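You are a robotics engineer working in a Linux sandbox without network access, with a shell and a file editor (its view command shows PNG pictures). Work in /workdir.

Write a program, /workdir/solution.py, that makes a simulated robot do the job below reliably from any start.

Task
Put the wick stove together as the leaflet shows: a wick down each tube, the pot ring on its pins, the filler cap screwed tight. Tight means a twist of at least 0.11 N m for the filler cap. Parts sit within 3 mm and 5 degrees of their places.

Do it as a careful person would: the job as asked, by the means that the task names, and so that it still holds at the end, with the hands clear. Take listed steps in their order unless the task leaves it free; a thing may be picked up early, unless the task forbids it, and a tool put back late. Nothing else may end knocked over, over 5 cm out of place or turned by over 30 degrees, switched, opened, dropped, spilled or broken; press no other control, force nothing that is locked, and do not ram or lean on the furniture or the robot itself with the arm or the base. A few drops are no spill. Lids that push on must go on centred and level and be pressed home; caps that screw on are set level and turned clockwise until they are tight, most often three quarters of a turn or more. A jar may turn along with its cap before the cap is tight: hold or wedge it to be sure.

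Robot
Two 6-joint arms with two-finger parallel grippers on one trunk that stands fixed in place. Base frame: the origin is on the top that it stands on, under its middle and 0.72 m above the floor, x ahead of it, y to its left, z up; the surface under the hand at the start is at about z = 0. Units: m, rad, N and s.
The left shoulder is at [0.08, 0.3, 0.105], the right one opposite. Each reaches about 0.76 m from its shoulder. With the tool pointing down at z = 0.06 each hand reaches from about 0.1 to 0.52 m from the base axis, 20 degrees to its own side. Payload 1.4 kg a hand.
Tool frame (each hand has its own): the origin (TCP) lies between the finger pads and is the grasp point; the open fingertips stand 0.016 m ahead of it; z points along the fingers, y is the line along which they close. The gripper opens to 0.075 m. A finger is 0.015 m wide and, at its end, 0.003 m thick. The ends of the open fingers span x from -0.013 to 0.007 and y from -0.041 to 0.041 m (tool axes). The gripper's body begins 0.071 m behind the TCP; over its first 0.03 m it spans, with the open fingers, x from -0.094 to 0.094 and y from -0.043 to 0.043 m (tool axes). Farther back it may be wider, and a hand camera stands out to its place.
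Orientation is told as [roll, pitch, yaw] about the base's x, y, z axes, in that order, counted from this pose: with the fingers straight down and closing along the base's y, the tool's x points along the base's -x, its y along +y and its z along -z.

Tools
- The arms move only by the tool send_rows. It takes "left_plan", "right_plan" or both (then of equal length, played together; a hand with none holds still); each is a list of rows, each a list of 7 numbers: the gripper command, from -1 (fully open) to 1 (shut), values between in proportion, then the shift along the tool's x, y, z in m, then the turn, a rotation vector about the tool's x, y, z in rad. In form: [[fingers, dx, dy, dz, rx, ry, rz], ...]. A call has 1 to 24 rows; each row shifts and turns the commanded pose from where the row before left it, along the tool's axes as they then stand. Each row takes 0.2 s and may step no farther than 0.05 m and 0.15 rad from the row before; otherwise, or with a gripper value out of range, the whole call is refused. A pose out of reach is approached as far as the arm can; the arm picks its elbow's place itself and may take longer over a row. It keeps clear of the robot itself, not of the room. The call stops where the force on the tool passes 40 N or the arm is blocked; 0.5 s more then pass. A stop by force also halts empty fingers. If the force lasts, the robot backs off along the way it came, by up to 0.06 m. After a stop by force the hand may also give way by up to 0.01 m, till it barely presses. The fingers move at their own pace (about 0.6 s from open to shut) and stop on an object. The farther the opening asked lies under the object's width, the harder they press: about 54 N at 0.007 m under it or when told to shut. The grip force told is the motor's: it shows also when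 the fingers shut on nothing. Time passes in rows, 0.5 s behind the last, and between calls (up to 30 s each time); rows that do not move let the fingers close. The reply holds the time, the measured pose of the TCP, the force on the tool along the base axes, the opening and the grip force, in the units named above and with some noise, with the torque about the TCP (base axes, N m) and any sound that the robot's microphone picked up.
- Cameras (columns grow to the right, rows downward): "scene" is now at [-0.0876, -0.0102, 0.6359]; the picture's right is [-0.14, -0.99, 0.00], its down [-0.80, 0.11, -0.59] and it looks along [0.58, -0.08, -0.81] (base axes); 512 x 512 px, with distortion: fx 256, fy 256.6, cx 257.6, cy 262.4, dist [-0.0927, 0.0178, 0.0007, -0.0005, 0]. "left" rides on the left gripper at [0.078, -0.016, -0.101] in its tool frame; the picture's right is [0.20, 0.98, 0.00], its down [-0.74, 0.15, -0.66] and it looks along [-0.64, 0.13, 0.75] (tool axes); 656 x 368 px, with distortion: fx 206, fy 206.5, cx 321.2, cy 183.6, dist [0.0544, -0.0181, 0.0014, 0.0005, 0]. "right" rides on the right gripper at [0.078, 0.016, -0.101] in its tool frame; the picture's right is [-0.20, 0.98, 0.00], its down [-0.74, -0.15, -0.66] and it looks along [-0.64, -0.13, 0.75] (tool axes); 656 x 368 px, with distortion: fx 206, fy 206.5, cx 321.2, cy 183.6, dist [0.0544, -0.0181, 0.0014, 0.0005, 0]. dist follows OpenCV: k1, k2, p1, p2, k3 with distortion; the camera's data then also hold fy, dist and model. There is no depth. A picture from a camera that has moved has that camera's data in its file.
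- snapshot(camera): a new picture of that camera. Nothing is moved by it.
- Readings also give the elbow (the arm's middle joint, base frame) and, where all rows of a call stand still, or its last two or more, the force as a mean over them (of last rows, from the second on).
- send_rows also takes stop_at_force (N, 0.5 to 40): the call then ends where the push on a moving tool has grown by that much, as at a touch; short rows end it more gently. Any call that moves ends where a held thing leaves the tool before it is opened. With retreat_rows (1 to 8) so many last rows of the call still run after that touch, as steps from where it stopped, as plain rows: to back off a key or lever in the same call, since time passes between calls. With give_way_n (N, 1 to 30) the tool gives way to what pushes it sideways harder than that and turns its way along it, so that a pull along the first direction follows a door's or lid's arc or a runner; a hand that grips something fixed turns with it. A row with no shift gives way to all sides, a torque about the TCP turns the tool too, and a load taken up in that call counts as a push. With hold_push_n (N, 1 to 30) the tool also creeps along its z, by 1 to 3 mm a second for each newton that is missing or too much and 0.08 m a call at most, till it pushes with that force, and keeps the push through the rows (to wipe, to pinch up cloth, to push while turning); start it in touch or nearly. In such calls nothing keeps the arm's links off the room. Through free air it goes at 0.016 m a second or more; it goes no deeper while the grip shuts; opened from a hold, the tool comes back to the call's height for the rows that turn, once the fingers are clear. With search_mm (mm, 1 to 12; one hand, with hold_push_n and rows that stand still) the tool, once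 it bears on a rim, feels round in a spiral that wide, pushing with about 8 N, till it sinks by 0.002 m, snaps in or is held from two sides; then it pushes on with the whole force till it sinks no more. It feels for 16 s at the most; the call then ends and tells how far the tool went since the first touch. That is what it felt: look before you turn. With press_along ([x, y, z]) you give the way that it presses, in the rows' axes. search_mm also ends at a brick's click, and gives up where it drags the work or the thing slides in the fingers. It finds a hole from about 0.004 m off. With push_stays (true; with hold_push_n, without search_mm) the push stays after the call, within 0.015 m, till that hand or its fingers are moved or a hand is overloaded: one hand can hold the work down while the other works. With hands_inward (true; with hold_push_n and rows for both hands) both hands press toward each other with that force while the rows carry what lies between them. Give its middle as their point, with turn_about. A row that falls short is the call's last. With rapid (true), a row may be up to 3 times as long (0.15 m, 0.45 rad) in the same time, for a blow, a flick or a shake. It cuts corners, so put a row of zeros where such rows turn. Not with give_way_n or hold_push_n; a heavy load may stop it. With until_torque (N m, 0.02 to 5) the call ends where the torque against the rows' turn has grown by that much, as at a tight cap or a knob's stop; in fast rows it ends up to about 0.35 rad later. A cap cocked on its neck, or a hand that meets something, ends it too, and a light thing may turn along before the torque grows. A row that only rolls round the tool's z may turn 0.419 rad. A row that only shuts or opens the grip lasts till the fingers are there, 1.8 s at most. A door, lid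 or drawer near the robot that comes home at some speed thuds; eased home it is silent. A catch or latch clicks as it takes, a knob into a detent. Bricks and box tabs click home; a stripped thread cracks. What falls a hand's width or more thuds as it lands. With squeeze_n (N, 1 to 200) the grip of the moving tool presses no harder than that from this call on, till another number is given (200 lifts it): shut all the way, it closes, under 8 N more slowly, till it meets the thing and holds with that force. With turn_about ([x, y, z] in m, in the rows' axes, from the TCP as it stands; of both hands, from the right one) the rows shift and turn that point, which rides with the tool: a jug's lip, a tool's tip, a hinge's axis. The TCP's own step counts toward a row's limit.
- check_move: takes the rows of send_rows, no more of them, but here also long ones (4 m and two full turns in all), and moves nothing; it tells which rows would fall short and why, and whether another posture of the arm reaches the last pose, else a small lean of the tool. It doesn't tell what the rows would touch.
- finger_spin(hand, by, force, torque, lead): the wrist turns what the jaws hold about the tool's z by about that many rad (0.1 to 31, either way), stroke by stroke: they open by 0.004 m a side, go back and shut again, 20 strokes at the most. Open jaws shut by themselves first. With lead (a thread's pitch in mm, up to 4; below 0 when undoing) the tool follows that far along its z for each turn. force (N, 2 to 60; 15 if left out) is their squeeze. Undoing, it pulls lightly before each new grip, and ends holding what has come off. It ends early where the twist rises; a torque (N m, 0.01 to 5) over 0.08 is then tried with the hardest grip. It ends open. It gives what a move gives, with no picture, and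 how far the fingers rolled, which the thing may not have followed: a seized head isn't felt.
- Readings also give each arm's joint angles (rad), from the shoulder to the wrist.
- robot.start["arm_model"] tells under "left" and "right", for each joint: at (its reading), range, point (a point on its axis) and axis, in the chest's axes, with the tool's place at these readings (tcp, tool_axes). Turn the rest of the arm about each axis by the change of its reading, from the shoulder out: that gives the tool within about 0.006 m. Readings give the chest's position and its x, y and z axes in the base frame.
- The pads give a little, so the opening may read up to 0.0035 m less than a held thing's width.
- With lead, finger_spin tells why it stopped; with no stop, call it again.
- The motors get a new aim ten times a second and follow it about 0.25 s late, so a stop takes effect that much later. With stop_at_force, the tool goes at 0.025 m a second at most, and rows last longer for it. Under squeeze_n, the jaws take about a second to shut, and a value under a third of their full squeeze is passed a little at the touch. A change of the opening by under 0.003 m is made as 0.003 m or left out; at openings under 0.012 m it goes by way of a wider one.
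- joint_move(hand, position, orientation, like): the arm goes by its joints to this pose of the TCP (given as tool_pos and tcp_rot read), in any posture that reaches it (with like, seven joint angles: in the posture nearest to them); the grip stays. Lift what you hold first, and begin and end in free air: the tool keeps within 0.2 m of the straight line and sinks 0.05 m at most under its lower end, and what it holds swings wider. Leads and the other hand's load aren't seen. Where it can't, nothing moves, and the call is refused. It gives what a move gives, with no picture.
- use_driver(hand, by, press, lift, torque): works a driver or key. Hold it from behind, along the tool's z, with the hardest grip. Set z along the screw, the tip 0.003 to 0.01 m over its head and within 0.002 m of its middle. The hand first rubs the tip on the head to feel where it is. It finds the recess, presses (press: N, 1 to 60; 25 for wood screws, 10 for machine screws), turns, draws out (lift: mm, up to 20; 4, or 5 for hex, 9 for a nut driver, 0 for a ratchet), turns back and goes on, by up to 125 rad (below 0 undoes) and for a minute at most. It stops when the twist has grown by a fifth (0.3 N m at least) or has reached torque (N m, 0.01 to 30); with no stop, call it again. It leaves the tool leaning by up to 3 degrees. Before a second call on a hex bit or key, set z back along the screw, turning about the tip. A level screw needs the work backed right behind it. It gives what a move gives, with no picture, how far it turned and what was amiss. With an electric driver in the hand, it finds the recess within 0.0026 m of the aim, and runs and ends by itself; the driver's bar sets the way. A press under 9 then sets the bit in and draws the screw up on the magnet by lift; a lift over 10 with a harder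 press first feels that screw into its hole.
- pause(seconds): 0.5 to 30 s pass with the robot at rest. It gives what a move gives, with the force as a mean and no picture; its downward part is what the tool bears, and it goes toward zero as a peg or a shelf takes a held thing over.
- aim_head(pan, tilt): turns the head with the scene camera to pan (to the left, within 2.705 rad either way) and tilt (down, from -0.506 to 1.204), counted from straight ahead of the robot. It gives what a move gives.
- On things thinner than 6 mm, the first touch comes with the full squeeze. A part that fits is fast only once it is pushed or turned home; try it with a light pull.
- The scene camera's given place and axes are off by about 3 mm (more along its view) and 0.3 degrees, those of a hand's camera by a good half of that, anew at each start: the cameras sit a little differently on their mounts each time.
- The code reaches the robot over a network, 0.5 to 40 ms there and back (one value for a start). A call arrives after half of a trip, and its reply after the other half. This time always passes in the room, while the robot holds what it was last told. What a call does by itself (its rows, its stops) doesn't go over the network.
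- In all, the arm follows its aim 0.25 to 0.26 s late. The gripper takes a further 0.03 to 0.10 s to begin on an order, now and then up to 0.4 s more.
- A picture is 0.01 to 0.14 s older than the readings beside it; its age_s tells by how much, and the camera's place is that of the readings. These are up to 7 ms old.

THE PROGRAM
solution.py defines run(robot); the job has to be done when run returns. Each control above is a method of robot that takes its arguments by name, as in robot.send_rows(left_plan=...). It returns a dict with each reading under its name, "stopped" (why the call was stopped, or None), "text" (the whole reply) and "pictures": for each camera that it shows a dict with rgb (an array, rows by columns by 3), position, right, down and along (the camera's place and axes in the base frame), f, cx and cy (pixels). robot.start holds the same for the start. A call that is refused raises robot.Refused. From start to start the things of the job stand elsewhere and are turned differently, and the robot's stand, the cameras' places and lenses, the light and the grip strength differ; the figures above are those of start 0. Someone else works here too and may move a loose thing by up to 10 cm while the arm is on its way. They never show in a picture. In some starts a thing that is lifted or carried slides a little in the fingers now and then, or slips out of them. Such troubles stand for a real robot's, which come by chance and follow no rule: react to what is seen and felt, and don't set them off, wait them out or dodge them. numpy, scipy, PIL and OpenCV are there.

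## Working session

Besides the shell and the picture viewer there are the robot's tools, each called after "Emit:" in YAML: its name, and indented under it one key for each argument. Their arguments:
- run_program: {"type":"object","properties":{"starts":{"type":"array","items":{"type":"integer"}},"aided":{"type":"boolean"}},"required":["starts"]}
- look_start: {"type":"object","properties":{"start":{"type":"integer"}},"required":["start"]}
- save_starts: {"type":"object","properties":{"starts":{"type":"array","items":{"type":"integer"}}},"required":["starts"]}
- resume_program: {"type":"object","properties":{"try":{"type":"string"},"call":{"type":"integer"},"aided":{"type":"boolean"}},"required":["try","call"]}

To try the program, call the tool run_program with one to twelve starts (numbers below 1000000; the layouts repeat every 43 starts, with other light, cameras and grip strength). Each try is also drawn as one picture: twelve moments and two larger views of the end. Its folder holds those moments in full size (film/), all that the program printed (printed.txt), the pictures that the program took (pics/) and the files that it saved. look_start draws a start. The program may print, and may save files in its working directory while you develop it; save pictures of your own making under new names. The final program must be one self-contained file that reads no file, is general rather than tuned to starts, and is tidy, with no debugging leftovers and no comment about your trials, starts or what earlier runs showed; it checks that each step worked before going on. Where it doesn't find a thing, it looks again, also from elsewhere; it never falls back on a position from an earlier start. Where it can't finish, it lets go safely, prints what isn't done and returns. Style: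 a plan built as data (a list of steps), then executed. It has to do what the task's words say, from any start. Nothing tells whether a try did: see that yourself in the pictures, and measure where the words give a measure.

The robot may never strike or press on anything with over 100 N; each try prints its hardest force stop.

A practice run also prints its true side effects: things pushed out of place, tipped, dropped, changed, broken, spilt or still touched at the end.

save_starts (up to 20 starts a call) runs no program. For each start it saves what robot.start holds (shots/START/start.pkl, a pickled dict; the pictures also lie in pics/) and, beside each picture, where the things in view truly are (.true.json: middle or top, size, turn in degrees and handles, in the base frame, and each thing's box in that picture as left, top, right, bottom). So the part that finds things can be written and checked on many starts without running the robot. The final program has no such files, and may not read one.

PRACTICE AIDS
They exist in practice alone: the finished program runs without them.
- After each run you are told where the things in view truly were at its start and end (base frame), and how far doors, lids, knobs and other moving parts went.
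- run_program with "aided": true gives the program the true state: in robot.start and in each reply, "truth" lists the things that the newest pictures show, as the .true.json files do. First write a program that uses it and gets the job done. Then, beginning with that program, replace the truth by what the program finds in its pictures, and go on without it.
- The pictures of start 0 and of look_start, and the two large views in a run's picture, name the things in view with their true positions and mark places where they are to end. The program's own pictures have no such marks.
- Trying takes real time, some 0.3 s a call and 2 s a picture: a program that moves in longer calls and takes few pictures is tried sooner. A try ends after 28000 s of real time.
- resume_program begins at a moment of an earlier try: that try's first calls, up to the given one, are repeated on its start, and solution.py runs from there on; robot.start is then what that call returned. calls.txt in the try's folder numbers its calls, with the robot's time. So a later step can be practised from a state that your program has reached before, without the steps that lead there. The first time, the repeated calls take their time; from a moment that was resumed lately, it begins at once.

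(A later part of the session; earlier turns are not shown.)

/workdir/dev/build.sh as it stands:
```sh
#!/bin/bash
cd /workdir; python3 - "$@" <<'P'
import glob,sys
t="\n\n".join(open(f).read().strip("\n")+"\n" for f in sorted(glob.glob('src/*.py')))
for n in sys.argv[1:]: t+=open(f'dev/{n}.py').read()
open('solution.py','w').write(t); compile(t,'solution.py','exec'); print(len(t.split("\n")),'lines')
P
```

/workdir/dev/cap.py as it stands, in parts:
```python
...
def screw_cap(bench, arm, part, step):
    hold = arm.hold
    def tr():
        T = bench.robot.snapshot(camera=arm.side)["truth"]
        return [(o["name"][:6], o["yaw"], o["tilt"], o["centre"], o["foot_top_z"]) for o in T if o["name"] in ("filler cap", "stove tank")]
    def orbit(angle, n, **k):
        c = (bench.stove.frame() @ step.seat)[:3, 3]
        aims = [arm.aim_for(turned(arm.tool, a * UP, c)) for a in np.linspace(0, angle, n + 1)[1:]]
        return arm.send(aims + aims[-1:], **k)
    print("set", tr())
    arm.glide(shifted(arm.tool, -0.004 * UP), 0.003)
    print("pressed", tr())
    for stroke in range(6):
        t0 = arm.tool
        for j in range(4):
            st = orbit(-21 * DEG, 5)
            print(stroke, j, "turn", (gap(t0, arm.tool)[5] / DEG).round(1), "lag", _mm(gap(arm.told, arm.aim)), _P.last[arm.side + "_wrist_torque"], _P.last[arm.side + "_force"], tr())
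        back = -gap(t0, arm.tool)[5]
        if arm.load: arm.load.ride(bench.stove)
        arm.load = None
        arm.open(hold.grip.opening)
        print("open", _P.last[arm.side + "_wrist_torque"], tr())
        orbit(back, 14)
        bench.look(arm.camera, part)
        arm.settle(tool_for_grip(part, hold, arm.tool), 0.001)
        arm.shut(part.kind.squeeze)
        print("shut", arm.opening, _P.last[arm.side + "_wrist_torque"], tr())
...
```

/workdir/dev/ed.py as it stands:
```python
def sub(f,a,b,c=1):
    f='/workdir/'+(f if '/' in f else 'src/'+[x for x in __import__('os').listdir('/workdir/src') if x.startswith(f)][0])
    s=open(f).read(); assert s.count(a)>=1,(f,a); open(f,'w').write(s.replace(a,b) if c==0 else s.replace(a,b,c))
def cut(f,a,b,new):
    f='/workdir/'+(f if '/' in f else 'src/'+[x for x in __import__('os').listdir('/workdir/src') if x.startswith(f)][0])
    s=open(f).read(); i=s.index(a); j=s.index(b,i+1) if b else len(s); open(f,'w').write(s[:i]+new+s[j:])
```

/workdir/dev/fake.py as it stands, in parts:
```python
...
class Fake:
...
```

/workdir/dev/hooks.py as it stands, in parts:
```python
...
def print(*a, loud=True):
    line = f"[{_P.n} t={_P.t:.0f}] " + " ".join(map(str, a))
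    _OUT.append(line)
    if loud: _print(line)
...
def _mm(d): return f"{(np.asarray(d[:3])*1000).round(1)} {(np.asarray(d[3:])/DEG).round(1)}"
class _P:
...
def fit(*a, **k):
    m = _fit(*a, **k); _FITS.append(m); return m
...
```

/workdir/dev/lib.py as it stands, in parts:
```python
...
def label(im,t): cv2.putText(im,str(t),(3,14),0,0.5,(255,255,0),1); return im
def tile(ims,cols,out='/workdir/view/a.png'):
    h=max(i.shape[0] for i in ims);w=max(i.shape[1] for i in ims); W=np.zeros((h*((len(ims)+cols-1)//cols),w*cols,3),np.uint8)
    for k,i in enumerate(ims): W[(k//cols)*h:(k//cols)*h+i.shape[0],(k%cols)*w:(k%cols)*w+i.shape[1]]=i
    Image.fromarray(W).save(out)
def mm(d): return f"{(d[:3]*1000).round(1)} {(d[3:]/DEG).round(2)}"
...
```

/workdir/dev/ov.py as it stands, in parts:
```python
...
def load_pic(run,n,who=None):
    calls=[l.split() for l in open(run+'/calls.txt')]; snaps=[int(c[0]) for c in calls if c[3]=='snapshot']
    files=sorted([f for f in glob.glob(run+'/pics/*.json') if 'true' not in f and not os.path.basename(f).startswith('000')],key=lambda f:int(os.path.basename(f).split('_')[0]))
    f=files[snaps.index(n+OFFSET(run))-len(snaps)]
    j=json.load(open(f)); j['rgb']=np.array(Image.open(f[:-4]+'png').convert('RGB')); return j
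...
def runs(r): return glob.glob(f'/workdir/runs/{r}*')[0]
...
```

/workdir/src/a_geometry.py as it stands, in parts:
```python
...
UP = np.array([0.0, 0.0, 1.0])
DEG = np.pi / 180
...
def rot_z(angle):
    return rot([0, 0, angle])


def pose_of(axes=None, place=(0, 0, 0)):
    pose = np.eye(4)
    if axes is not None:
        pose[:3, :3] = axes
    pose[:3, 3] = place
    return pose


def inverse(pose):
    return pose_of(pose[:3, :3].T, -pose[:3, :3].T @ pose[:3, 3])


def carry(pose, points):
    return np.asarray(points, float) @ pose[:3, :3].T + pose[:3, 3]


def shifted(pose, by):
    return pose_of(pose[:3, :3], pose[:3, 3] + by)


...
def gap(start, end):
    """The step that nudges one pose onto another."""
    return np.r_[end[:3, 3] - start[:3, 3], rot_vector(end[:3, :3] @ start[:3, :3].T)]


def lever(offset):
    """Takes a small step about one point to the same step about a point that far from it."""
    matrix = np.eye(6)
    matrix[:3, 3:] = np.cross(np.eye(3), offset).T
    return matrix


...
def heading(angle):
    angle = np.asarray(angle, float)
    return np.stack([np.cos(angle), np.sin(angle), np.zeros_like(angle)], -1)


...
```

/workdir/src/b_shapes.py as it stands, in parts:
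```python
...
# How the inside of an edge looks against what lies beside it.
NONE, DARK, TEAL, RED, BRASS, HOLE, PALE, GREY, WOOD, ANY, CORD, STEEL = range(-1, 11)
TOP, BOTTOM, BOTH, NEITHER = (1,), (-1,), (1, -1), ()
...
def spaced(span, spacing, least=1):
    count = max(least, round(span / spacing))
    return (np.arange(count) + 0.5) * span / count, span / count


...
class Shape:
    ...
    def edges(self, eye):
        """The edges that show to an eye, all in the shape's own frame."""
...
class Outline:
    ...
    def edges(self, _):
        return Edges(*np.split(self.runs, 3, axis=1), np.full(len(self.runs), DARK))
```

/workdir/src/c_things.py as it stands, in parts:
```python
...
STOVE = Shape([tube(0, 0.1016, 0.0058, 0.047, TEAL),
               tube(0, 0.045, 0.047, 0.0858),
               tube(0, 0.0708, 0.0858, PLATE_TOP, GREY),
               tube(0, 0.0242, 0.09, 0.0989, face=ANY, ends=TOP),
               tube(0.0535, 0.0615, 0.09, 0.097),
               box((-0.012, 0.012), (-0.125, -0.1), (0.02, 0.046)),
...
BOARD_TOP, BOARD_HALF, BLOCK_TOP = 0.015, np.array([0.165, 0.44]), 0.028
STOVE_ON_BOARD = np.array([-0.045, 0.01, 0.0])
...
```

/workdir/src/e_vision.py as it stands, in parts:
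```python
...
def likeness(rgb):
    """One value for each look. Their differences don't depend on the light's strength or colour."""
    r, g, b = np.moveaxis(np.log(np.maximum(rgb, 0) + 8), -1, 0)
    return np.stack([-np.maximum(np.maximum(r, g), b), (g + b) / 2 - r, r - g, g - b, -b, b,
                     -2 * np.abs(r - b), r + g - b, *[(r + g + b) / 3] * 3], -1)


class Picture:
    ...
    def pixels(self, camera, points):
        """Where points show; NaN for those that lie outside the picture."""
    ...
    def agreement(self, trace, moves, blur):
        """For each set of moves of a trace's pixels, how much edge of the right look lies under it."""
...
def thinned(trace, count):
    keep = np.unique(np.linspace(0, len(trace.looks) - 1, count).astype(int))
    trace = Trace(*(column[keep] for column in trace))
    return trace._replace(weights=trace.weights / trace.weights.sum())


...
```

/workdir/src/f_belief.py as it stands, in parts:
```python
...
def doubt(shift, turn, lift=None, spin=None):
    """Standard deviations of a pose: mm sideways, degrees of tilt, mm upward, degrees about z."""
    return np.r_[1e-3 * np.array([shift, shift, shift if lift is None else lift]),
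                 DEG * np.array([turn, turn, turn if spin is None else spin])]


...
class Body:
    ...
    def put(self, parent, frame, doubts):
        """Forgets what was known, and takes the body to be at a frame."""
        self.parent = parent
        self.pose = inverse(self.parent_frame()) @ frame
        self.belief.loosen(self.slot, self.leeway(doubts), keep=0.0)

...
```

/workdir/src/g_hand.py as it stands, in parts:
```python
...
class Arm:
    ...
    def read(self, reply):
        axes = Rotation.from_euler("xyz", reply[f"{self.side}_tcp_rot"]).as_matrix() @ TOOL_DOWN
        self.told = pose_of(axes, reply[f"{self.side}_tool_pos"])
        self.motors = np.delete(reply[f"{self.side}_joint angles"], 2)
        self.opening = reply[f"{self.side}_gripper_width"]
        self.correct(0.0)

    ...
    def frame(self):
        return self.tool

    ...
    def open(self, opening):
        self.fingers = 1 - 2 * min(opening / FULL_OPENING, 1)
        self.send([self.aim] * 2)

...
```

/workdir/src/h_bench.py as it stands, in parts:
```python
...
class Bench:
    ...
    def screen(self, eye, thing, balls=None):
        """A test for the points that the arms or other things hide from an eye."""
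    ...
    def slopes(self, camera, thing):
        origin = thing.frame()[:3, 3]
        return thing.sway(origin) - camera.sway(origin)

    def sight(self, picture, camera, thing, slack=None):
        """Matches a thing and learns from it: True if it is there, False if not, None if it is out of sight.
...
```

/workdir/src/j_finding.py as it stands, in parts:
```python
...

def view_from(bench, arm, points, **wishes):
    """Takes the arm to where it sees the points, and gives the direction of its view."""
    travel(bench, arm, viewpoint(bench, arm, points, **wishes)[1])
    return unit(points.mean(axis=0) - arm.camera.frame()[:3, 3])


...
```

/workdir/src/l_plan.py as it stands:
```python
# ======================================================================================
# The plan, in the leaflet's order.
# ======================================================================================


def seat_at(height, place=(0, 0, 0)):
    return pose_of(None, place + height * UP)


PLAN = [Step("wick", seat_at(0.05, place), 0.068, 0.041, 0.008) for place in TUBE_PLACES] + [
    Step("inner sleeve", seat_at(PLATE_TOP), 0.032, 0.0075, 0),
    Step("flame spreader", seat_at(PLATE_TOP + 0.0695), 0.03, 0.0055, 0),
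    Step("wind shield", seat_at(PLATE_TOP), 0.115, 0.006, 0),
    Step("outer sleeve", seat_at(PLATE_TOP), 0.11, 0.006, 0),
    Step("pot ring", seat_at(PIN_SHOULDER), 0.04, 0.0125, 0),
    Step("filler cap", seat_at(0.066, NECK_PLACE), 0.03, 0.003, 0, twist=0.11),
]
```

```bash
cd /workdir && python3 - <<'E'
s=open('dev/cap.py').read()
a=s.index('    for stroke in range(6):'); b=s.index('        back = ')
s=s[:a]+'''    stops = 0
    for stroke in range(14):
        t0 = arm.tool
        st = orbit(-84 * DEG, 20, until_torque=0.15)
        def rep(tag): print(stroke, tag, "turn", (gap(t0, arm.tool)[5] / DEG).round(1), "lag", _mm(gap(arm.told, arm.aim)), _P.last[arm.side + "_wrist_torque"], _P.last[arm.side + "_force"], tr())
        rep(st)
        if st:
            stops += 1
            for j in range(5):
                if gap(t0, arm.tool)[5] < -95 * DEG: break
                orbit(-2.5 * DEG, 2); rep("more")
            if stops == 2: return
'''+s[b:]
open('dev/cap.py','w').write(s)
E
sed -i 's/seat_at(0.066, NECK_PLACE)/seat_at(0.064, NECK_PLACE)/' src/l_plan.py; dev/build.sh aid cap hooks
```

```text
1530 lines
```

Emit:
run_program:
  starts: [3,8]
  aided: true

```text
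start 3: the program ran to its end; ended at 244 s after 180 calls; force stops 0; side effects: none; picture: runs/019_start3/film.png
truly, at the start (base frame, m): waxed wick middle [0.3, 0.195, 0.044], turned -90.0 degrees; waxed wick middle [0.34, 0.195, 0.044], turned -90.0 degrees; waxed wick middle [0.38, 0.195, 0.044], turned -90.0 degrees; waxed wick middle [0.3, 0.155, 0.044], turned -90.0 degrees; waxed wick middle [0.34, 0.155, 0.044], turned -90.0 degrees; waxed wick middle [0.38, 0.155, 0.044], turned -90.0 degrees; inner sleeve middle [0.522, 0.166, 0.053], turned -168.0 degrees; outer sleeve middle [0.203, 0.351, 0.055], turned 36.0 degrees; wind shield middle [0.452, 0.345, 0.043], turned -105.0 degrees; flame spreader middle [0.204, -0.363, 0.028], turned 59.0 degrees; pot ring middle [0.42, -0.336, 0.039], turned -90.0 degrees; filler cap middle [0.295, -0.246, 0.024], turned -96.0 degrees; wick stove leaflet middle [0.628, -0.29, 0.133], turned -90.0 degrees; stove tank middle [0.315, -0.041, 0.111], turned -90.0 degrees; wick board middle [0.36, -0.03, 0.022], turned -90.0 degrees
truly, at the end (base frame, m): waxed wick middle [0.3, 0.195, 0.044], turned -90.0 degrees; waxed wick middle [0.34, 0.195, 0.044], turned -90.0 degrees; waxed wick middle [0.38, 0.195, 0.044], turned -90.0 degrees; waxed wick middle [0.3, 0.155, 0.044], turned -90.0 degrees; waxed wick middle [0.34, 0.155, 0.044], turned -90.0 degrees; waxed wick middle [0.38, 0.155, 0.044], turned -90.0 degrees; inner sleeve middle [0.522, 0.166, 0.053], turned -168.0 degrees; outer sleeve middle [0.203, 0.351, 0.055], turned 36.0 degrees; wind shield middle [0.452, 0.345, 0.043], turned -105.0 degrees; flame spreader middle [0.204, -0.363, 0.028], turned 59.0 degrees; pot ring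 middle [0.42, -0.336, 0.039], turned -90.0 degrees; filler cap middle [0.315, -0.148, 0.082], turned -6.0 degrees; stove tank middle [0.315, -0.041, 0.111], turned -90.0 degrees; wick board middle [0.36, -0.03, 0.022], turned -90.0 degrees; wick stove leaflet middle [0.628, -0.29, 0.133], turned -90.0 degrees
.207])]
[153 t=222] 8 more turn -47.5 lag [-0.1 -0.7  0.2] [ 0.2  0.2 -1. ] [0.15, 0.06, 0.27] [-0.2, -2.9, 0.1] [('filler', -2.0, 0, [0.315, -0.148, 0.082], [0.073, 0.09]), ('stove ', -90.0, 0, [0.315, -0.041, 0.111], [0.015, 0.207])]
[155 t=224] 8 more turn -49.8 lag [-0.2 -0.6  0.1] [ 0.1  0.2 -1.1] [0.1, 0.23, 0.16] [2.9, -0.8, 0.8] [('filler', -4.0, 0, [0.315, -0.148, 0.082], [0.073, 0.09]), ('stove ', -90.0, 0, [0.315, -0.041, 0.111], [0.015, 0.207])]
[157 t=225] 8 more turn -52.4 lag [-0.2 -0.7  0.1] [ 0.3  0.1 -1.1] [0.05, 0.04, 0.08] [0.4, -1.8, 1.5] [('filler', -6.0, 0, [0.315, -0.148, 0.082], [0.073, 0.09]), ('stove ', -90.0, 0, [0.315, -0.041, 0.111], [0.015, 0.207])]
[159 t=226] open [-0.01, 0.01, 0.02] [('filler', -6.0, 0, [0.315, -0.148, 0.082], [0.073, 0.09]), ('stove ', -90.0, 0, [0.315, -0.041, 0.111], [0.015, 0.207])]
[164 t=233] shut 0.0299 [0.03, -0.06, 0.02] [('filler', -6.0, 0, [0.315, -0.148, 0.082], [0.073, 0.09]), ('stove ', -90.0, 0, [0.315, -0.041, 0.111], [0.015, 0.207])]
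[166 t=234] 9 stopped in row 2 (right hand): the torque grew by the amount asked; the commanded pose is now the measured one turn -1.3 lag [0. 0. 0.] [0. 0. 0.] [0.1, -0.04, -0.12] [-2.4, -1.5, -0.3] [('filler', -4.0, 0, [0.315, -0.148, 0.082], [0.073, 0.09]), ('stove ', -90.0, 0, [0.315, -0.041, 0.111], [0.015, 0.207])]
[168 t=235] 9 more turn -2.5 lag [ 0.1 -0.5 -0. ] [-0.  -0.1 -1.3] [0.02, 0.14, 0.14] [1.7, -1.0, 0.3] [('filler', -5.0, 0, [0.315, -0.148, 0.082], [0.073, 0.09]), ('stove ', -90.0, 0, [0.315, -0.041, 0.111], [0.015, 0.207])]
[170 t=236] 9 more turn -5.1 lag [ 0.2 -0.6  0. ] [-0.3  0.2 -1.2] [-0.03, 0.08, 0.09] [0.6, -0.4, 1.9] [('filler', -6.0, 0, [0.315, -0.148, 0.082], [0.073, 0.09]), ('stove ', -90.0, 0, [0.315, -0.041, 0.111], [0.015, 0.207])]
[172 t=237] 9 more turn -7.3 lag [-0.1 -0.9 -0. ] [-0.3  0.1 -1.5] [0.11, -0.16, 0.12] [1.6, -1.3, 1.1] [('filler', -6.0, 0, [0.315, -0.148, 0.082], [0.073, 0.09]), ('stove ', -90.0, 0, [0.315, -0.041, 0.111], [0.015, 0.207])]
[174 t=239] 9 more turn -9.9 lag [-0.4 -1.4 -0.1] [-0.2  0.2 -1.4] [0.02, 0.05, 0.09] [2.3, -1.2, 0.4] [('filler', -6.0, 0, [0.315, -0.148, 0.082], [0.073, 0.09]), ('stove ', -90.0, 0, [0.315, -0.041, 0.111], [0.015, 0.207])]
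[176 t=240] 9 more turn -12.4 lag [-0.6 -1.8 -0.1] [-0.2  0.3 -1.4] [0.0, 0.05, 0.07] [1.3, -1.0, 1.2] [('filler', -6.0, 0, [0.315, -0.148, 0.082], [0.073, 0.09]), ('stove ', -90.0, 0, [0.315, -0.041, 0.111], [0.015, 0.207])]
[180 t=243] finished; cpu 15

start 8: the program ran to its end; ended at 237 s after 161 calls; force stops 0; side effects: none; picture: runs/019_start8/film.png
truly, at the start (base frame, m): waxed wick middle [0.3, 0.295, 0.044], turned -90.0 degrees; waxed wick middle [0.34, 0.295, 0.044], turned -90.0 degrees; waxed wick middle [0.38, 0.295, 0.044], turned -90.0 degrees; waxed wick middle [0.3, 0.255, 0.044], turned -90.0 degrees; waxed wick middle [0.34, 0.255, 0.044], turned -90.0 degrees; waxed wick middle [0.38, 0.255, 0.044], turned -90.0 degrees; inner sleeve middle [0.488, 0.1, 0.053], turned -99.0 degrees; outer sleeve middle [0.207, 0.445, 0.055], turned 81.0 degrees; wind shield middle [0.536, 0.311, 0.041], turned -69.0 degrees; flame spreader middle [0.197, -0.168, 0.028], turned 63.0 degrees; pot ring middle [0.42, -0.236, 0.039], turned -90.0 degrees; filler cap middle [0.225, -0.346, 0.024], turned 6.0 degrees; wick board middle [0.36, 0.07, 0.022], turned -90.0 degrees; stove tank middle [0.315, 0.059, 0.111], turned -90.0 degrees; wick stove leaflet middle [0.628, -0.19, 0.133], turned -90.0 degrees
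truly, at the end (base frame, m): waxed wick middle [0.3, 0.295, 0.044], turned -90.0 degrees; waxed wick middle [0.34, 0.295, 0.044], turned -90.0 degrees; waxed wick middle [0.38, 0.295, 0.044], turned -90.0 degrees; waxed wick middle [0.3, 0.255, 0.044], turned -90.0 degrees; waxed wick middle [0.34, 0.255, 0.044], turned -90.0 degrees; waxed wick middle [0.38, 0.255, 0.044], turned -90.0 degrees; inner sleeve middle [0.488, 0.1, 0.053], turned -99.0 degrees; outer sleeve middle [0.207, 0.445, 0.055], turned 81.0 degrees; wind shield middle [0.536, 0.311, 0.041], turned -69.0 degrees; flame spreader middle [0.197, -0.168, 0.028], turned 63.0 degrees; pot ring middle [0.42, -0.236, 0.039], turned -90.0 degrees; filler cap middle [0.315, -0.048, 0.082], turned 159.0 degrees; stove tank middle [0.315, 0.059, 0.111], turned -90.0 degrees; wick board middle [0.36, 0.07, 0.022], turned -90.0 degrees; wick stove leaflet middle [0.628, -0.19, 0.133], turned -90.0 degrees

[134 t=217] 8 more turn -51.1 lag [ 0.2 -0.2  0.2] [ 0.3  0.4 -1.4] [-0.02, -0.05, 0.17] [0.5, -0.8, -0.2] [('filler', 160.0, 0, [0.315, -0.048, 0.082], [0.073, 0.09]), ('stove ', -90.0, 0, [0.315, 0.059, 0.111], [0.015, 0.207])]
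[136 t=218] 8 more turn -52.9 lag [ 0.  -0.3  0.4] [ 0.5  0.5 -2.1] [0.08, -0.04, 0.29] [0.1, -1.7, -0.8] [('filler', 159.0, 0, [0.315, -0.048, 0.082], [0.073, 0.09]), ('stove ', -90.0, 0, [0.315, 0.059, 0.111], [0.015, 0.207])]
[138 t=219] 8 more turn -55.5 lag [-0.4 -0.7  0. ] [ 0.5  0.6 -2. ] [0.09, -0.01, 0.25] [1.4, -1.9, -0.7] [('filler', 159.0, 0, [0.315, -0.048, 0.082], [0.073, 0.09]), ('stove ', -90.0, 0, [0.315, 0.059, 0.111], [0.015, 0.207])]
[140 t=220] open [0.04, 0.0, 0.08] [('filler', 159.0, 0, [0.315, -0.048, 0.082], [0.073, 0.09]), ('stove ', -90.0, 0, [0.315, 0.059, 0.111], [0.015, 0.207])]
[145 t=227] shut 0.0291 [0.0, -0.04, -0.04] [('filler', 160.0, 0, [0.315, -0.048, 0.082], [0.073, 0.09]), ('stove ', -90.0, 0, [0.315, 0.059, 0.111], [0.015, 0.207])]
[147 t=228] 9 stopped in row 2 (right hand): the torque grew by the amount asked; the commanded pose is now the measured one turn -0.3 lag [0. 0. 0.] [0. 0. 0.] [0.12, -0.08, -0.09] [-1.7, -0.6, 0.2] [('filler', 161.0, 0, [0.315, -0.048, 0.082], [0.073, 0.09]), ('stove ', -90.0, 0, [0.315, 0.059, 0.111], [0.015, 0.207])]
[149 t=229] 9 more turn -1.6 lag [ 0.2 -0.2  0.1] [-0.   0.  -1.2] [-0.04, 0.03, 0.17] [1.7, -0.5, 2.2] [('filler', 159.0, 0, [0.315, -0.048, 0.082], [0.073, 0.09]), ('stove ', -90.0, 0, [0.315, 0.059, 0.111], [0.015, 0.207])]
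[151 t=231] 9 more turn -3.3 lag [ 0.3 -0.6  0.2] [-0.1  0.5 -2. ] [-0.05, 0.04, 0.27] [1.7, 0.4, -0.3] [('filler', 159.0, 0, [0.315, -0.048, 0.082], [0.073, 0.09]), ('stove ', -90.0, 0, [0.315, 0.059, 0.111], [0.015, 0.207])]
[153 t=232] 9 more turn -5.3 lag [ 0.  -0.6  0.2] [ 0.   0.8 -2.5] [0.0, -0.09, 0.36] [-0.4, -1.4, 0.5] [('filler', 159.0, 0, [0.315, -0.048, 0.082], [0.073, 0.09]), ('stove ', -90.0, 0, [0.315, 0.059, 0.111], [0.015, 0.207])]
[155 t=233] 9 more turn -8.0 lag [ 0.2 -0.3  0.3] [ 0.   0.8 -2.3] [0.03, 0.2, 0.49] [2.8, 0.0, -0.2] [('filler', 159.0, 0, [0.315, -0.048, 0.082], [0.073, 0.09]), ('stove ', -90.0, 0, [0.315, 0.059, 0.111], [0.015, 0.207])]
[157 t=234] 9 more turn -10.4 lag [-0.3 -0.3  0.4] [ 0.1  0.5 -2.4] [-0.07, -0.07, 0.4] [2.8, 0.7, -1.4] [('filler', 159.0, 0, [0.315, -0.048, 0.082], [0.073, 0.09]), ('stove ', -90.0, 0, [0.315, 0.059, 0.111], [0.015, 0.207])]
[161 t=237] finished; cpu 13
```

```bash
cd /workdir && for s in 3 8; do grep -E "\] (set|pressed|[0-9]+ .*turn|open)|setback" runs/019_start$s/trace.txt | sed -E "s/ +/ /g; s/t=[0-9]+//; s/\('stove ',//; s/\[\('filler',//; s/, \[0.015, 0.207\]\)\]//" | cut -c1-260 | tail -22; done
```

```text
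[101 ] open [0.0, 0.0, 0.02]  19.0, 0, [0.315, -0.148, 0.085], [0.076, 0.093]),  -90.0, 0, [0.315, -0.041, 0.111]
[110 ] 4 None turn -83.6 lag [-2.4 1.1 1.8] [-0.2 0.4 -0.2] [-0.02, -0.04, 0.03] [-0.2, -0.9, -0.4]  -65.0, 0, [0.315, -0.148, 0.084], [0.076, 0.093]),  -90.0, 0, [0.315, -0.041, 0.111]
[112 ] open [-0.02, 0.03, 0.04]  -65.0, 0, [0.315, -0.148, 0.084], [0.076, 0.093]),  -90.0, 0, [0.315, -0.041, 0.111]
[120 ] 5 None turn -83.6 lag [-0.8 2.2 1.9] [-0. 0.5 -0.2] [0.01, 0.0, 0.03] [0.2, -1.5, 0.5]  -148.0, 0, [0.315, -0.148, 0.083], [0.075, 0.092]),  -90.0, 0, [0.315, -0.041, 0.111]
[122 ] open [0.01, 0.0, 0.0]  -148.0, 0, [0.315, -0.148, 0.083], [0.075, 0.092]),  -90.0, 0, [0.315, -0.041, 0.111]
[129 ] 6 None turn -83.7 lag [-2.7 1.1 3.4] [-0. 0.2 -0.2] [-0.02, 0.0, 0.03] [-0.1, -1.0, -0.5]  128.0, 0, [0.315, -0.148, 0.083], [0.074, 0.091]),  -90.0, 0, [0.315, -0.041, 0.111]
[131 ] open [-0.03, -0.02, 0.0]  128.0, 0, [0.315, -0.148, 0.083], [0.074, 0.091]),  -90.0, 0, [0.315, -0.041, 0.111]
[138 ] 7 None turn -83.4 lag [-2.4 2.2 2.9] [ 0.3 0.3 -0.7] [-0.11, -0.01, 0.02] [-0.1, -0.7, 0.4]  44.0, 0, [0.315, -0.148, 0.082], [0.073, 0.09]),  -90.0, 0, [0.315, -0.041, 0.111]
[140 ] open [-0.04, -0.02, 0.01]  44.0, 0, [0.315, -0.148, 0.082], [0.073, 0.09]),  -90.0, 0, [0.315, -0.041, 0.111]
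[147 ] 8 stopped in row 11 (right hand): the torque grew by the amount asked; the commanded pose is now the measured one turn -41.0 lag [0. 0. 0.] [0. 0. 0.] [-0.02, 0.23, -0.15] [1.2, 0.0, 0.7]  4.0, 0, [0.315, -0.148, 0.082], [0.073, 0.09]),  -90.0, 0, [0.31
[149 ] 8 more turn -42.3 lag [ 0.1 -0.9 0.1] [ 0.1 -0.1 -1.2] [0.09, 0.08, 0.07] [0.5, -0.6, 2.1]  3.0, 0, [0.315, -0.148, 0.082], [0.073, 0.09]),  -90.0, 0, [0.315, -0.041, 0.111]
[151 ] 8 more turn -44.9 lag [-0.1 -0.8 0.1] [ 0.3 -0.2 -1. ] [0.04, 0.07, 0.11] [1.6, -1.0, 1.6]  0.0, 0, [0.315, -0.148, 0.082], [0.073, 0.09]),  -90.0, 0, [0.315, -0.041, 0.111]
[153 ] 8 more turn -47.5 lag [-0.1 -0.7 0.2] [ 0.2 0.2 -1. ] [0.15, 0.06, 0.27] [-0.2, -2.9, 0.1]  -2.0, 0, [0.315, -0.148, 0.082], [0.073, 0.09]),  -90.0, 0, [0.315, -0.041, 0.111]
[155 ] 8 more turn -49.8 lag [-0.2 -0.6 0.1] [ 0.1 0.2 -1.1] [0.1, 0.23, 0.16] [2.9, -0.8, 0.8]  -4.0, 0, [0.315, -0.148, 0.082], [0.073, 0.09]),  -90.0, 0, [0.315, -0.041, 0.111]
[157 ] 8 more turn -52.4 lag [-0.2 -0.7 0.1] [ 0.3 0.1 -1.1] [0.05, 0.04, 0.08] [0.4, -1.8, 1.5]  -6.0, 0, [0.315, -0.148, 0.082], [0.073, 0.09]),  -90.0, 0, [0.315, -0.041, 0.111]
[159 ] open [-0.01, 0.01, 0.02]  -6.0, 0, [0.315, -0.148, 0.082], [0.073, 0.09]),  -90.0, 0, [0.315, -0.041, 0.111]
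[166 ] 9 stopped in row 2 (right hand): the torque grew by the amount asked; the commanded pose is now the measured one turn -1.3 lag [0. 0. 0.] [0. 0. 0.] [0.1, -0.04, -0.12] [-2.4, -1.5, -0.3]  -4.0, 0, [0.315, -0.148, 0.082], [0.073, 0.09]),  -90.0, 0, [0.3
[168 ] 9 more turn -2.5 lag [ 0.1 -0.5 -0. ] [-0. -0.1 -1.3] [0.02, 0.14, 0.14] [1.7, -1.0, 0.3]  -5.0, 0, [0.315, -0.148, 0.082], [0.073, 0.09]),  -90.0, 0, [0.315, -0.041, 0.111]
[170 ] 9 more turn -5.1 lag [ 0.2 -0.6 0. ] [-0.3 0.2 -1.2] [-0.03, 0.08, 0.09] [0.6, -0.4, 1.9]  -6.0, 0, [0.315, -0.148, 0.082], [0.073, 0.09]),  -90.0, 0, [0.315, -0.041, 0.111]
[172 ] 9 more turn -7.3 lag [-0.1 -0.9 -0. ] [-0.3 0.1 -1.5] [0.11, -0.16, 0.12] [1.6, -1.3, 1.1]  -6.0, 0, [0.315, -0.148, 0.082], [0.073, 0.09]),  -90.0, 0, [0.315, -0.041, 0.111]
[174 ] 9 more turn -9.9 lag [-0.4 -1.4 -0.1] [-0.2 0.2 -1.4] [0.02, 0.05, 0.09] [2.3, -1.2, 0.4]  -6.0, 0, [0.315, -0.148, 0.082], [0.073, 0.09]),  -90.0, 0, [0.315, -0.041, 0.111]
[176 ] 9 more turn -12.4 lag [-0.6 -1.8 -0.1] [-0.2 0.3 -1.4] [0.0, 0.05, 0.07] [1.3, -1.0, 1.2]  -6.0, 0, [0.315, -0.148, 0.082], [0.073, 0.09]),  -90.0, 0, [0.315, -0.041, 0.111]
[81 ] open [0.1, -0.01, -0.02]  -175.0, 0, [0.315, -0.048, 0.085], [0.076, 0.093]),  -90.0, 0, [0.315, 0.059, 0.111]
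[91 ] 4 None turn -84.0 lag [0.9 1.5 2.2] [ 0.2 -0.6 -0.3] [0.05, 0.01, 0.02] [1.1, -1.1, -1.8]  103.0, 0, [0.315, -0.048, 0.084], [0.076, 0.093]),  -90.0, 0, [0.315, 0.059, 0.111]
[93 ] open [-0.02, 0.04, 0.03]  103.0, 0, [0.315, -0.048, 0.084], [0.076, 0.093]),  -90.0, 0, [0.315, 0.059, 0.111]
[101 ] 5 None turn -84.0 lag [-0.8 2.3 0.7] [ 0.2 0.1 -0.1] [-0.08, 0.01, -0.01] [1.4, -0.2, -1.8]  18.0, 0, [0.314, -0.048, 0.083], [0.075, 0.092]),  -90.0, 0, [0.315, 0.059, 0.111]
[103 ] open [0.01, 0.0, 0.08]  18.0, 0, [0.314, -0.048, 0.083], [0.075, 0.092]),  -90.0, 0, [0.315, 0.059, 0.111]
[109 ] 6 None turn -83.8 lag [0.4 0.2 0. ] [ 0. -0.3 -0.3] [-0.13, -0.11, 0.02] [-0.6, -0.6, -0.1]  -66.0, 0, [0.315, -0.048, 0.083], [0.074, 0.091]),  -90.0, 0, [0.315, 0.059, 0.111]
[111 ] open [0.01, -0.03, 0.0]  -66.0, 0, [0.315, -0.048, 0.083], [0.074, 0.091]),  -90.0, 0, [0.315, 0.059, 0.111]
[118 ] 7 None turn -84.0 lag [ 0.4 0.9 -0.1] [ 0.1 -0.2 -0.1] [0.11, -0.03, -0.02] [0.0, -1.2, -0.2]  -149.0, 0, [0.315, -0.048, 0.082], [0.073, 0.09]),  -90.0, 0, [0.315, 0.059, 0.111]
[120 ] open [-0.02, 0.01, -0.01]  -149.0, 0, [0.315, -0.048, 0.082], [0.073, 0.09]),  -90.0, 0, [0.315, 0.059, 0.111]
[128 ] 8 stopped in row 12 (right hand): the torque grew by the amount asked; the commanded pose is now the measured one turn -45.1 lag [0. 0. 0.] [0. 0. 0.] [0.04, -0.02, -0.06] [-0.9, 0.3, -1.4]  166.0, 0, [0.315, -0.048, 0.082], [0.073, 0.09]),  -90.0, 0, [
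[130 ] 8 more turn -46.5 lag [ 0.2 -0.2 -0. ] [ 0.2 0.3 -1.1] [-0.02, -0.05, 0.09] [0.4, -1.0, -1.5]  165.0, 0, [0.315, -0.048, 0.082], [0.073, 0.09]),  -90.0, 0, [0.315, 0.059, 0.111]
[132 ] 8 more turn -48.5 lag [ 0.4 -0.4 0.1] [ 0.3 0.3 -1.5] [-0.03, 0.02, 0.16] [1.5, 1.0, -0.7]  163.0, 0, [0.315, -0.048, 0.082], [0.073, 0.09]),  -90.0, 0, [0.315, 0.059, 0.111]
[134 ] 8 more turn -51.1 lag [ 0.2 -0.2 0.2] [ 0.3 0.4 -1.4] [-0.02, -0.05, 0.17] [0.5, -0.8, -0.2]  160.0, 0, [0.315, -0.048, 0.082], [0.073, 0.09]),  -90.0, 0, [0.315, 0.059, 0.111]
[136 ] 8 more turn -52.9 lag [ 0. -0.3 0.4] [ 0.5 0.5 -2.1] [0.08, -0.04, 0.29] [0.1, -1.7, -0.8]  159.0, 0, [0.315, -0.048, 0.082], [0.073, 0.09]),  -90.0, 0, [0.315, 0.059, 0.111]
[138 ] 8 more turn -55.5 lag [-0.4 -0.7 0. ] [ 0.5 0.6 -2. ] [0.09, -0.01, 0.25] [1.4, -1.9, -0.7]  159.0, 0, [0.315, -0.048, 0.082], [0.073, 0.09]),  -90.0, 0, [0.315, 0.059, 0.111]
[140 ] open [0.04, 0.0, 0.08]  159.0, 0, [0.315, -0.048, 0.082], [0.073, 0.09]),  -90.0, 0, [0.315, 0.059, 0.111]
[147 ] 9 stopped in row 2 (right hand): the torque grew by the amount asked; the commanded pose is now the measured one turn -0.3 lag [0. 0. 0.] [0. 0. 0.] [0.12, -0.08, -0.09] [-1.7, -0.6, 0.2]  161.0, 0, [0.315, -0.048, 0.082], [0.073, 0.09]),  -90.0, 0, [0.
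[149 ] 9 more turn -1.6 lag [ 0.2 -0.2 0.1] [-0. 0. -1.2] [-0.04, 0.03, 0.17] [1.7, -0.5, 2.2]  159.0, 0, [0.315, -0.048, 0.082], [0.073, 0.09]),  -90.0, 0, [0.315, 0.059, 0.111]
[151 ] 9 more turn -3.3 lag [ 0.3 -0.6 0.2] [-0.1 0.5 -2. ] [-0.05, 0.04, 0.27] [1.7, 0.4, -0.3]  159.0, 0, [0.315, -0.048, 0.082], [0.073, 0.09]),  -90.0, 0, [0.315, 0.059, 0.111]
[153 ] 9 more turn -5.3 lag [ 0. -0.6 0.2] [ 0. 0.8 -2.5] [0.0, -0.09, 0.36] [-0.4, -1.4, 0.5]  159.0, 0, [0.315, -0.048, 0.082], [0.073, 0.09]),  -90.0, 0, [0.315, 0.059, 0.111]
[155 ] 9 more turn -8.0 lag [ 0.2 -0.3 0.3] [ 0. 0.8 -2.3] [0.03, 0.2, 0.49] [2.8, 0.0, -0.2]  159.0, 0, [0.315, -0.048, 0.082], [0.073, 0.09]),  -90.0, 0, [0.315, 0.059, 0.111]
[157 ] 9 more turn -10.4 lag [-0.3 -0.3 0.4] [ 0.1 0.5 -2.4] [-0.07, -0.07, 0.4] [2.8, 0.7, -1.4]  159.0, 0, [0.315, -0.048, 0.082], [0.073, 0.09]),  -90.0, 0, [0.315, 0.059, 0.111]
```

```bash
cd /workdir/dev && cat > t.py <<'E'
from ov import *
run=runs('017_start3'); L=pickle.load(open(run+'/log.pkl','rb')); ims=[]
for n,name,r,h in ((29,'inner sleeve',0.0293,0.0754),(38,'inner sleeve',0.0293,0.0754),(41,'inner sleeve',0.0293,0.0754),(121,'outer sleeve',0.0508,0.0802),(130,'outer sleeve',0.0508,0.0802),(103,'wind shield',0.0671,0.055)):
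    l=[l for l in L if l['n']==n and l['name']==name][0]; shot=load_pic(run,n); pic=Picture(shot)
    e=carry(inverse(l['frame']),l['cam'][:3,3]); a0=np.arctan2(e[1],e[0])
    A,Z=np.meshgrid(a0+np.linspace(-0.028/r,0.028/r,220),np.linspace(h+0.005,-0.005,int((h+0.01)*4000)))
    uv=pic.pixels(l['cam'],carry(l['frame'],r*heading(A)+Z[...,None]*UP)).astype(np.float32)
    im=cv2.remap(np.clip(shot['rgb']*1.6,0,255).astype(np.uint8),np.nan_to_num(uv),None,cv2.INTER_CUBIC); im[20,::6]=im[-20,::6]=(255,0,255); ims.append(label(im,f'{n} {name}'))
tile(ims,6)
a=[cv2.resize(np.array(Image.open(f).convert('RGB'))[y:y+110,x:x+110],None,fx=3,fy=3,interpolation=cv2.INTER_CUBIC) for f,x,y in ()]
for k in (1,6,16,36,27):
    for c in ('scene','left','right'):
        for o in json.load(open(f'/workdir/shots/{k}/pics/000_{c}.true.json'))['things']:
            if o['name']=='filler cap' and 'box' in o: print(k,c,o)
E
python3 t.py
```

```text
1 scene {'name': 'filler cap', 'centre': [0.145, -0.144, 0.009], 'size': [0.031, 0.03, 0.017], 'yaw': -111.0, 'tilt': 180, 'foot_top_z': [0.0, 0.017], 'box': [342, 353, 358, 370]}
6 scene {'name': 'filler cap', 'centre': [0.174, -0.195, 0.015], 'size': [0.031, 0.03, 0.017], 'yaw': -99.0, 'tilt': 89, 'foot_top_z': [-0.006, 0.036], 'box': [329, 309, 341, 321]}
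16 scene {'name': 'filler cap', 'centre': [0.183, -0.185, 0.016], 'size': [0.031, 0.03, 0.017], 'yaw': 5.0, 'tilt': 39, 'foot_top_z': [-0.001, 0.033], 'box': [322, 273, 335, 285]}
36 scene {'name': 'filler cap', 'centre': [0.183, -0.129, 0.016], 'size': [0.031, 0.03, 0.017], 'yaw': -176.0, 'tilt': 40, 'foot_top_z': [0.0, 0.033], 'box': [323, 298, 336, 310]}
27 scene {'name': 'filler cap', 'centre': [0.177, -0.245, 0.009], 'size': [0.031, 0.03, 0.017], 'yaw': -68.0, 'tilt': 0, 'foot_top_z': [0.0, 0.017], 'box': [344, 312, 357, 324]}
```

View /workdir/view/a.png

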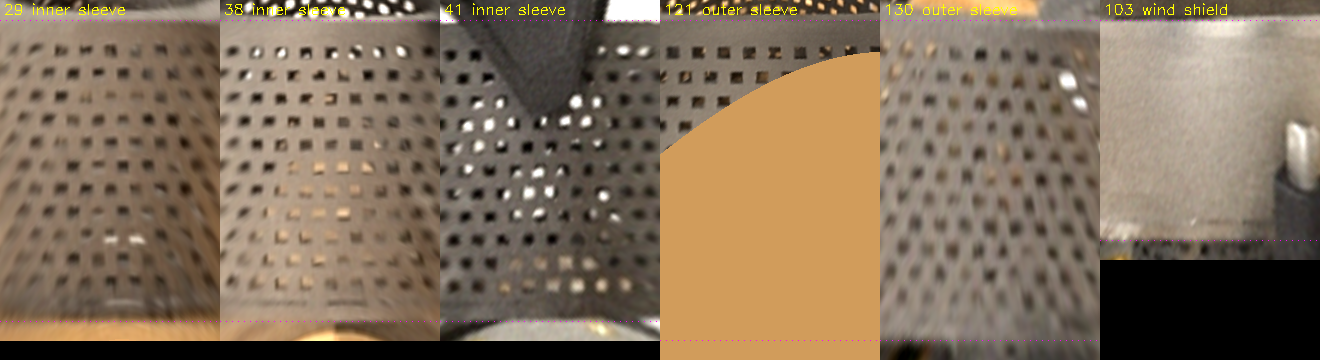

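```bash
cd /workdir && cat > dev/t.py <<'E'
from ed import *
sub('b_','NONE, DARK, TEAL, RED, BRASS, HOLE, PALE, GREY, WOOD, ANY, CORD, STEEL = range(-1, 11)','NONE, DARK, TEAL, RED, BRASS, HOLE, PALE, GREY, WOOD, STEEL, ANY, CORD = range(-1, 11)')
sub('e_','''    return np.stack([-np.maximum(np.maximum(r, g), b), (g + b) / 2 - r, r - g, g - b, -b, b,
                     -2 * np.abs(r - b), r + g - b, *[(r + g + b) / 3] * 3], -1)''','''    grey, light = -2 * np.abs(r - b), (r + g + b) / 3
    return np.stack([-np.maximum(np.maximum(r, g), b), (g + b) / 2 - r, r - g, g - b, -b, b,
                     grey, r + g - b, grey - light, light, light], -1)''')
cut('j_','def view_from','def view_from','') if 0 else None
sub('j_','''def view_from(''','''CELL = 0.06


def grid(xs, ys, step):
    """Points at z = 0, about a step apart, that fill a rectangle."""
    return np.array([(xs[0] + x, ys[0] + y, 0.0) for x in spaced(xs[1] - xs[0], step)[0] for y in spaced(ys[1] - ys[0], step)[0]])


def guesses(picture, view, shape, rests, cells):
    """Poses, best first, in which a shape resting on one of the cells would have the picture's edges."""
    found = []
    shifts = grid((-CELL / 2, CELL / 2), (-CELL / 2, CELL / 2), 0.004).astype(np.float32)
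    for axes in rests:
        for cell in cells:
            pose = pose_of(axes, cell - (shape.hull @ axes[2]).min() * UP)
            trace = picture.trace(view, shape, pose)
            if trace.weights.sum() > 5:
                few = thinned(trace, 60)
                moves = (shifts @ few.slopes[..., :3].reshape(-1, 3).T.astype(np.float32)).reshape(len(shifts), -1, 2)
                scores = picture.agreement(few, moves, 2.5) * np.sqrt(trace.weights.sum())
                found.append((scores.max(), shifted(pose, shifts[scores.argmax()])))
    return [pose for _, pose in sorted(found, key=lambda guess: -guess[0])]


def best_match(bench, picture, view, thing, poses, doubts):
    """The best fit of a thing that begins at one of the poses; None if it is out of sight."""
    hides, matches = bench.screen(view[:3, 3], thing), []
    for pose in poses:
        for share in (1, 0.4):
            leeway = lever(-pose[:3, :3] @ thing.shape.middle) * doubts * share
            match = fit(picture, view, thing.shape, pose, leeway @ leeway.T, hides)
            pose = match.pose if match else pose
        matches.append(match)
    return max(filter(None, matches), default=None, key=lambda match: match.evidence)


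def find_stove(bench, picture):
    view, stove, board = bench.head.frame(), bench.stove, bench.board
    cells = grid((0.15, 0.57), (-0.3, 0.3), CELL) + BOARD_TOP * UP
    poses = guesses(picture, view, STOVE, [rot_z(yaw) for yaw in np.arange(0, 360, 20) * DEG], cells)
    match = best_match(bench, picture, view, stove, poses[:8], doubt(5, 0, 1, 8))
    if match and match.score > 0.45:
        stove.put(None, match.pose, doubt(8, 0.02, 0.3, 3))
        board.put(None, match.pose @ pose_of(None, -STOVE_ON_BOARD), doubt(10, 0.02, 0.3, 3))
        stove.known = board.known = True
        bench.sight(picture, bench.head, stove)
        bench.sight(picture, bench.head, board)


def view_from(''')
E
cd dev && python3 t.py && cat > t4.py <<'E'
from fake import *
import os; os.chdir('/workdir')
for k in map(int,sys.argv[1:]) if len(sys.argv)>1 else range(46):
    robot=Fake(k); bench=Bench(robot); T={o['name']:o for o in robot.truth}; t=time.time()
    _bm=best_match
    import fake
    def bm(*a):
        m=_bm(*a); print(k,f'{m.score:.2f}/{m.extent:.0f}',end=' '); return m
    find_stove.__globals__['best_match']=bm
    find_stove(bench,bench.first_picture); find_stove.__globals__['best_match']=_bm
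    c=np.array(T['stove tank']['centre'])+[0,0.021,0]; c[2]=0.015
    print(mm(gap(pose_of(None,c),bench.stove.frame()))[:40],'|',mm(gap(pose_of(None,c-STOVE_ON_BOARD),bench.board.frame())),f'{time.time()-t:.1f}s')
E
python3 t4.py | sed -E 's/ +/ /g' | cut -c1-110
```

```text
0 0.77/238 [ 3. 2.5 -4.5] [ 0. 0. -0.1] | [ 2. 3.3 -4.4] [ 0. -0. -0.1] 4.2s
1 0.75/287 [ 1.3 1.5 -6. ] [-0. 0. -0.05] | [ 1.1 1.8 -6. ] [ 0. 0. -0.03] 4.3s
2 0.74/275 [ 2.9 -4.2 -3.5] [ 0. 0. -0.47] | [ 2.4 -4.9 -3.4] [ 0. -0. -0.36] 4.1s
3 0.75/291 [ 4.9 -1. -4.2] [-0. 0. -0.74] | [ 3.9 -1.8 -4.2] [ 0. 0. -0.59] 4.0s
4 0.69/225 [ 1. 0.6 -5.3] [0. 0. 0.06] | [ 0.6 0.1 -5.1] [-0. 0. 0.06] 4.3s
5 0.78/243 [ 3.6 -3.1 -5.6] [0. 0. 0.08] | [ 2.4 -2.7 -5.6] [-0. -0. 0.04] 3.9s
6 0.78/273 [ 0.6 -2.4 -4.2] [0. 0. 0.12] | [-0.3 -2.3 -4.1] [ 0. -0. 0.22] 3.7s
7 0.73/272 [ 1.9 -3.4 -3.5] [-0. 0. -0.29] | [ 1.7 -3.4 -3.5] [ 0. 0. -0.25] 4.3s
8 0.68/223 [ 3.8 -1.9 -4.5] [ 0. 0. -0.34] | [ 2.8 -2. -4.5] [-0. -0. -0.36] 3.7s
9 0.71/229 [ 1.3 -0.4 -5.1] [0. 0. 0.01] | [ 0.9 -0.6 -5. ] [ 0. -0. 0.11] 4.2s
10 0.74/288 [ 5.6 -2.2 -7.8] [ 0. 0. -0.48] | [ 4.6 -1.8 -7.8] [ 0. -0. -0.34] 4.1s
11 0.73/276 [-0.5 0. -2.6] [ 0. 0. -0.43] | [-1.5 0.1 -2.5] [ 0. -0. -0.38] 4.3s
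12 0.73/273 [ 0.1 0.8 -4.4] [-0. 0. 0.] | [-0.4 0.7 -4.4] [0. 0. 0.02] 5.0s
13 0.76/257 [ 0.9 -2.4 -6. ] [-0. 0. -0.05] | [ 0.4 -2.2 -5.9] [ 0. -0. -0.05] 3.7s
14 0.75/233 [ 1.4 -1.7 -4.7] [ 0. 0. -0.36] | [ 0.5 -1.2 -4.7] [-0. 0. -0.41] 3.9s
15 0.70/285 [ 2.6 2.6 -3.7] [-0. 0. 0.28] | [ 2.1 2.7 -3.6] [-0. -0. 0.31] 3.9s
16 0.74/245 [-0.2 1.4 -3.5] [-0. 0. 0.11] | [-2. 1.2 -3.4] [ 0. -0. 0.26] 4.2s
17 0.70/265 [-2.4 1.2 -3.8] [-0. 0. 0.2] | [-3. 1.2 -3.7] [-0. -0. 0.34] 4.2s
18 0.74/233 [ 2.9 1.8 -3.9] [ 0. 0. -0.28] | [ 2.2 2.1 -3.9] [ 0. -0. -0.08] 4.0s
19 0.74/292 [-1.4 -1.1 -4. ] [-0. 0. -0.15] | [-1.8 -1. -4. ] [-0. -0. 0.] 4.5s
20 0.76/239 [-3.8 4. -4.1] [0. 0. 0.09] | [-4.3 4.5 -4.1] [-0. 0. 0.11] 4.5s
21 0.71/293 [-1.9 3.5 -2.3] [ 0. 0. -0.04] | [-2.9 3.9 -2.2] [0. 0. 0.01] 4.5s
22 0.72/277 [ 5.6 0.3 -3.7] [ 0. 0. -0.19] | [ 5.5 0.5 -3.6] [ 0. -0. -0.2] 3.9s
23 0.78/278 [ 1.2 -1.5 -3.9] [0. 0. 0.08] | [ 0.5 -1.9 -3.9] [0. 0. 0.11] 4.3s
24 0.76/250 [ 4.1 -2.3 -4.5] [-0. 0. -0.47] | [ 4. -2.5 -4.4] [ 0. -0. -0.46] 4.7s
25 0.78/243 [ 4.1 -1.8 -5.9] [-0. 0. 0.13] | [ 3.1 -1.7 -5.9] [ 0. -0. 0.14] 4.6s
26 0.68/223 [-4.2 -0.8 -4.3] [ 0. 0. -0.42] | [-5.2 -0.7 -4.3] [-0. 0. -0.42] 4.4s
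27 0.79/221 [-1.2 0.9 -5.3] [ 0. -0. -0.04] | [-2.4 1.4 -5.3] [0. 0. 0.04] 4.4s
28 0.75/259 [ 3.5 2.6 -6.2] [0. 0. 0.17] | [ 2.5 2.7 -6.2] [ 0. -0. 0.14] 4.8s
29 0.77/264 [ 6.7 0.1 -4.4] [-0. 0. -0.18] | [ 6.2 -0.1 -4.4] [ 0. -0. -0.02] 4.8s
30 0.73/222 [ 0.5 -0.2 -4.9] [ 0. 0. -0.38] | [-0.4 -0.8 -4.9] [-0. -0. -0.06] 4.1s
31 0.79/220 [ 0.1 -1.8 -5.8] [-0. 0. -0.15] | [-0.8 -1.5 -5.8] [-0. 0. -0.07] 3.9s
32 0.75/282 [ 6.6 -1.3 -3.2] [ 0. 0. -0.18] | [ 6.4 -1.3 -3.2] [ 0. -0. -0.09] 4.7s
33 0.69/248 [-0.5 -1.9 -4.3] [ 0. 0. -0.04] | [-1.2 -1.4 -4.2] [ 0. 0. -0.09] 4.3s
34 0.66/257 [ 2.7 4.4 -3.9] [0. 0. 0.12] | [ 2.4 4.2 -3.8] [0. 0. 0.14] 4.4s
35 0.70/239 [ 1.2 -2.1 -4.8] [-0. 0. -0.06] | [ 0.5 -2.3 -4.8] [-0. -0. -0.09] 5.2s
36 0.73/228 [ 1.7 -5.5 -4.5] [-0. 0. 0.09] | [ 1.4 -5.8 -4.4] [-0. -0. 0.17] 5.0s
37 0.77/270 [ 1.6 -1.5 -4.1] [-0. 0. -0.24] | [ 0.7 -1.5 -4.1] [-0. 0. -0.13] 5.3s
38 0.69/238 [-0.5 1.1 -3.8] [ 0. 0. -0.08] | [-1.4 1.4 -3.8] [ 0. -0. -0.16] 5.0s
39 0.69/253 [-3.7 0.5 -3.5] [ 0. 0. -0.01] | [-4.3 0.5 -3.4] [-0. 0. 0.1] 4.3s
40 0.74/247 [ 4.7 -0.3 -4.6] [ 0. 0. -0.16] | [ 3.7 -0.5 -4.6] [-0. -0. -0.03] 4.2s
41 0.69/216 [-7.1 -2.5 -6.2] [-0. 0. 0.03] | [-7.3 -2.9 -6. ] [-0. 0. 0.16] 4.0s
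42 0.74/287 [ 2.8 2.4 -3.2] [-0. 0. 0.18] | [ 2.1 2.3 -3. ] [ 0. -0. 0.31] 4.7s
43 0.77/224 [ 2.5 -0.8 -4.6] [-0. 0. -0.03] | [ 1.3 0.6 -4.5] [0. 0. 0.11] 4.1s
44 0.75/246 [ 3.3 -3.9 -5.4] [-0. 0. -0.41] | [ 2.9 -4.1 -5.4] [ 0. -0. -0.34] 3.6s
45 0.74/218 [ 2.5 1.9 -5.4] [ 0. 0. -0.04] | [ 0.9 1.5 -5.4] [-0. 0. 0.23] 4.7s
```

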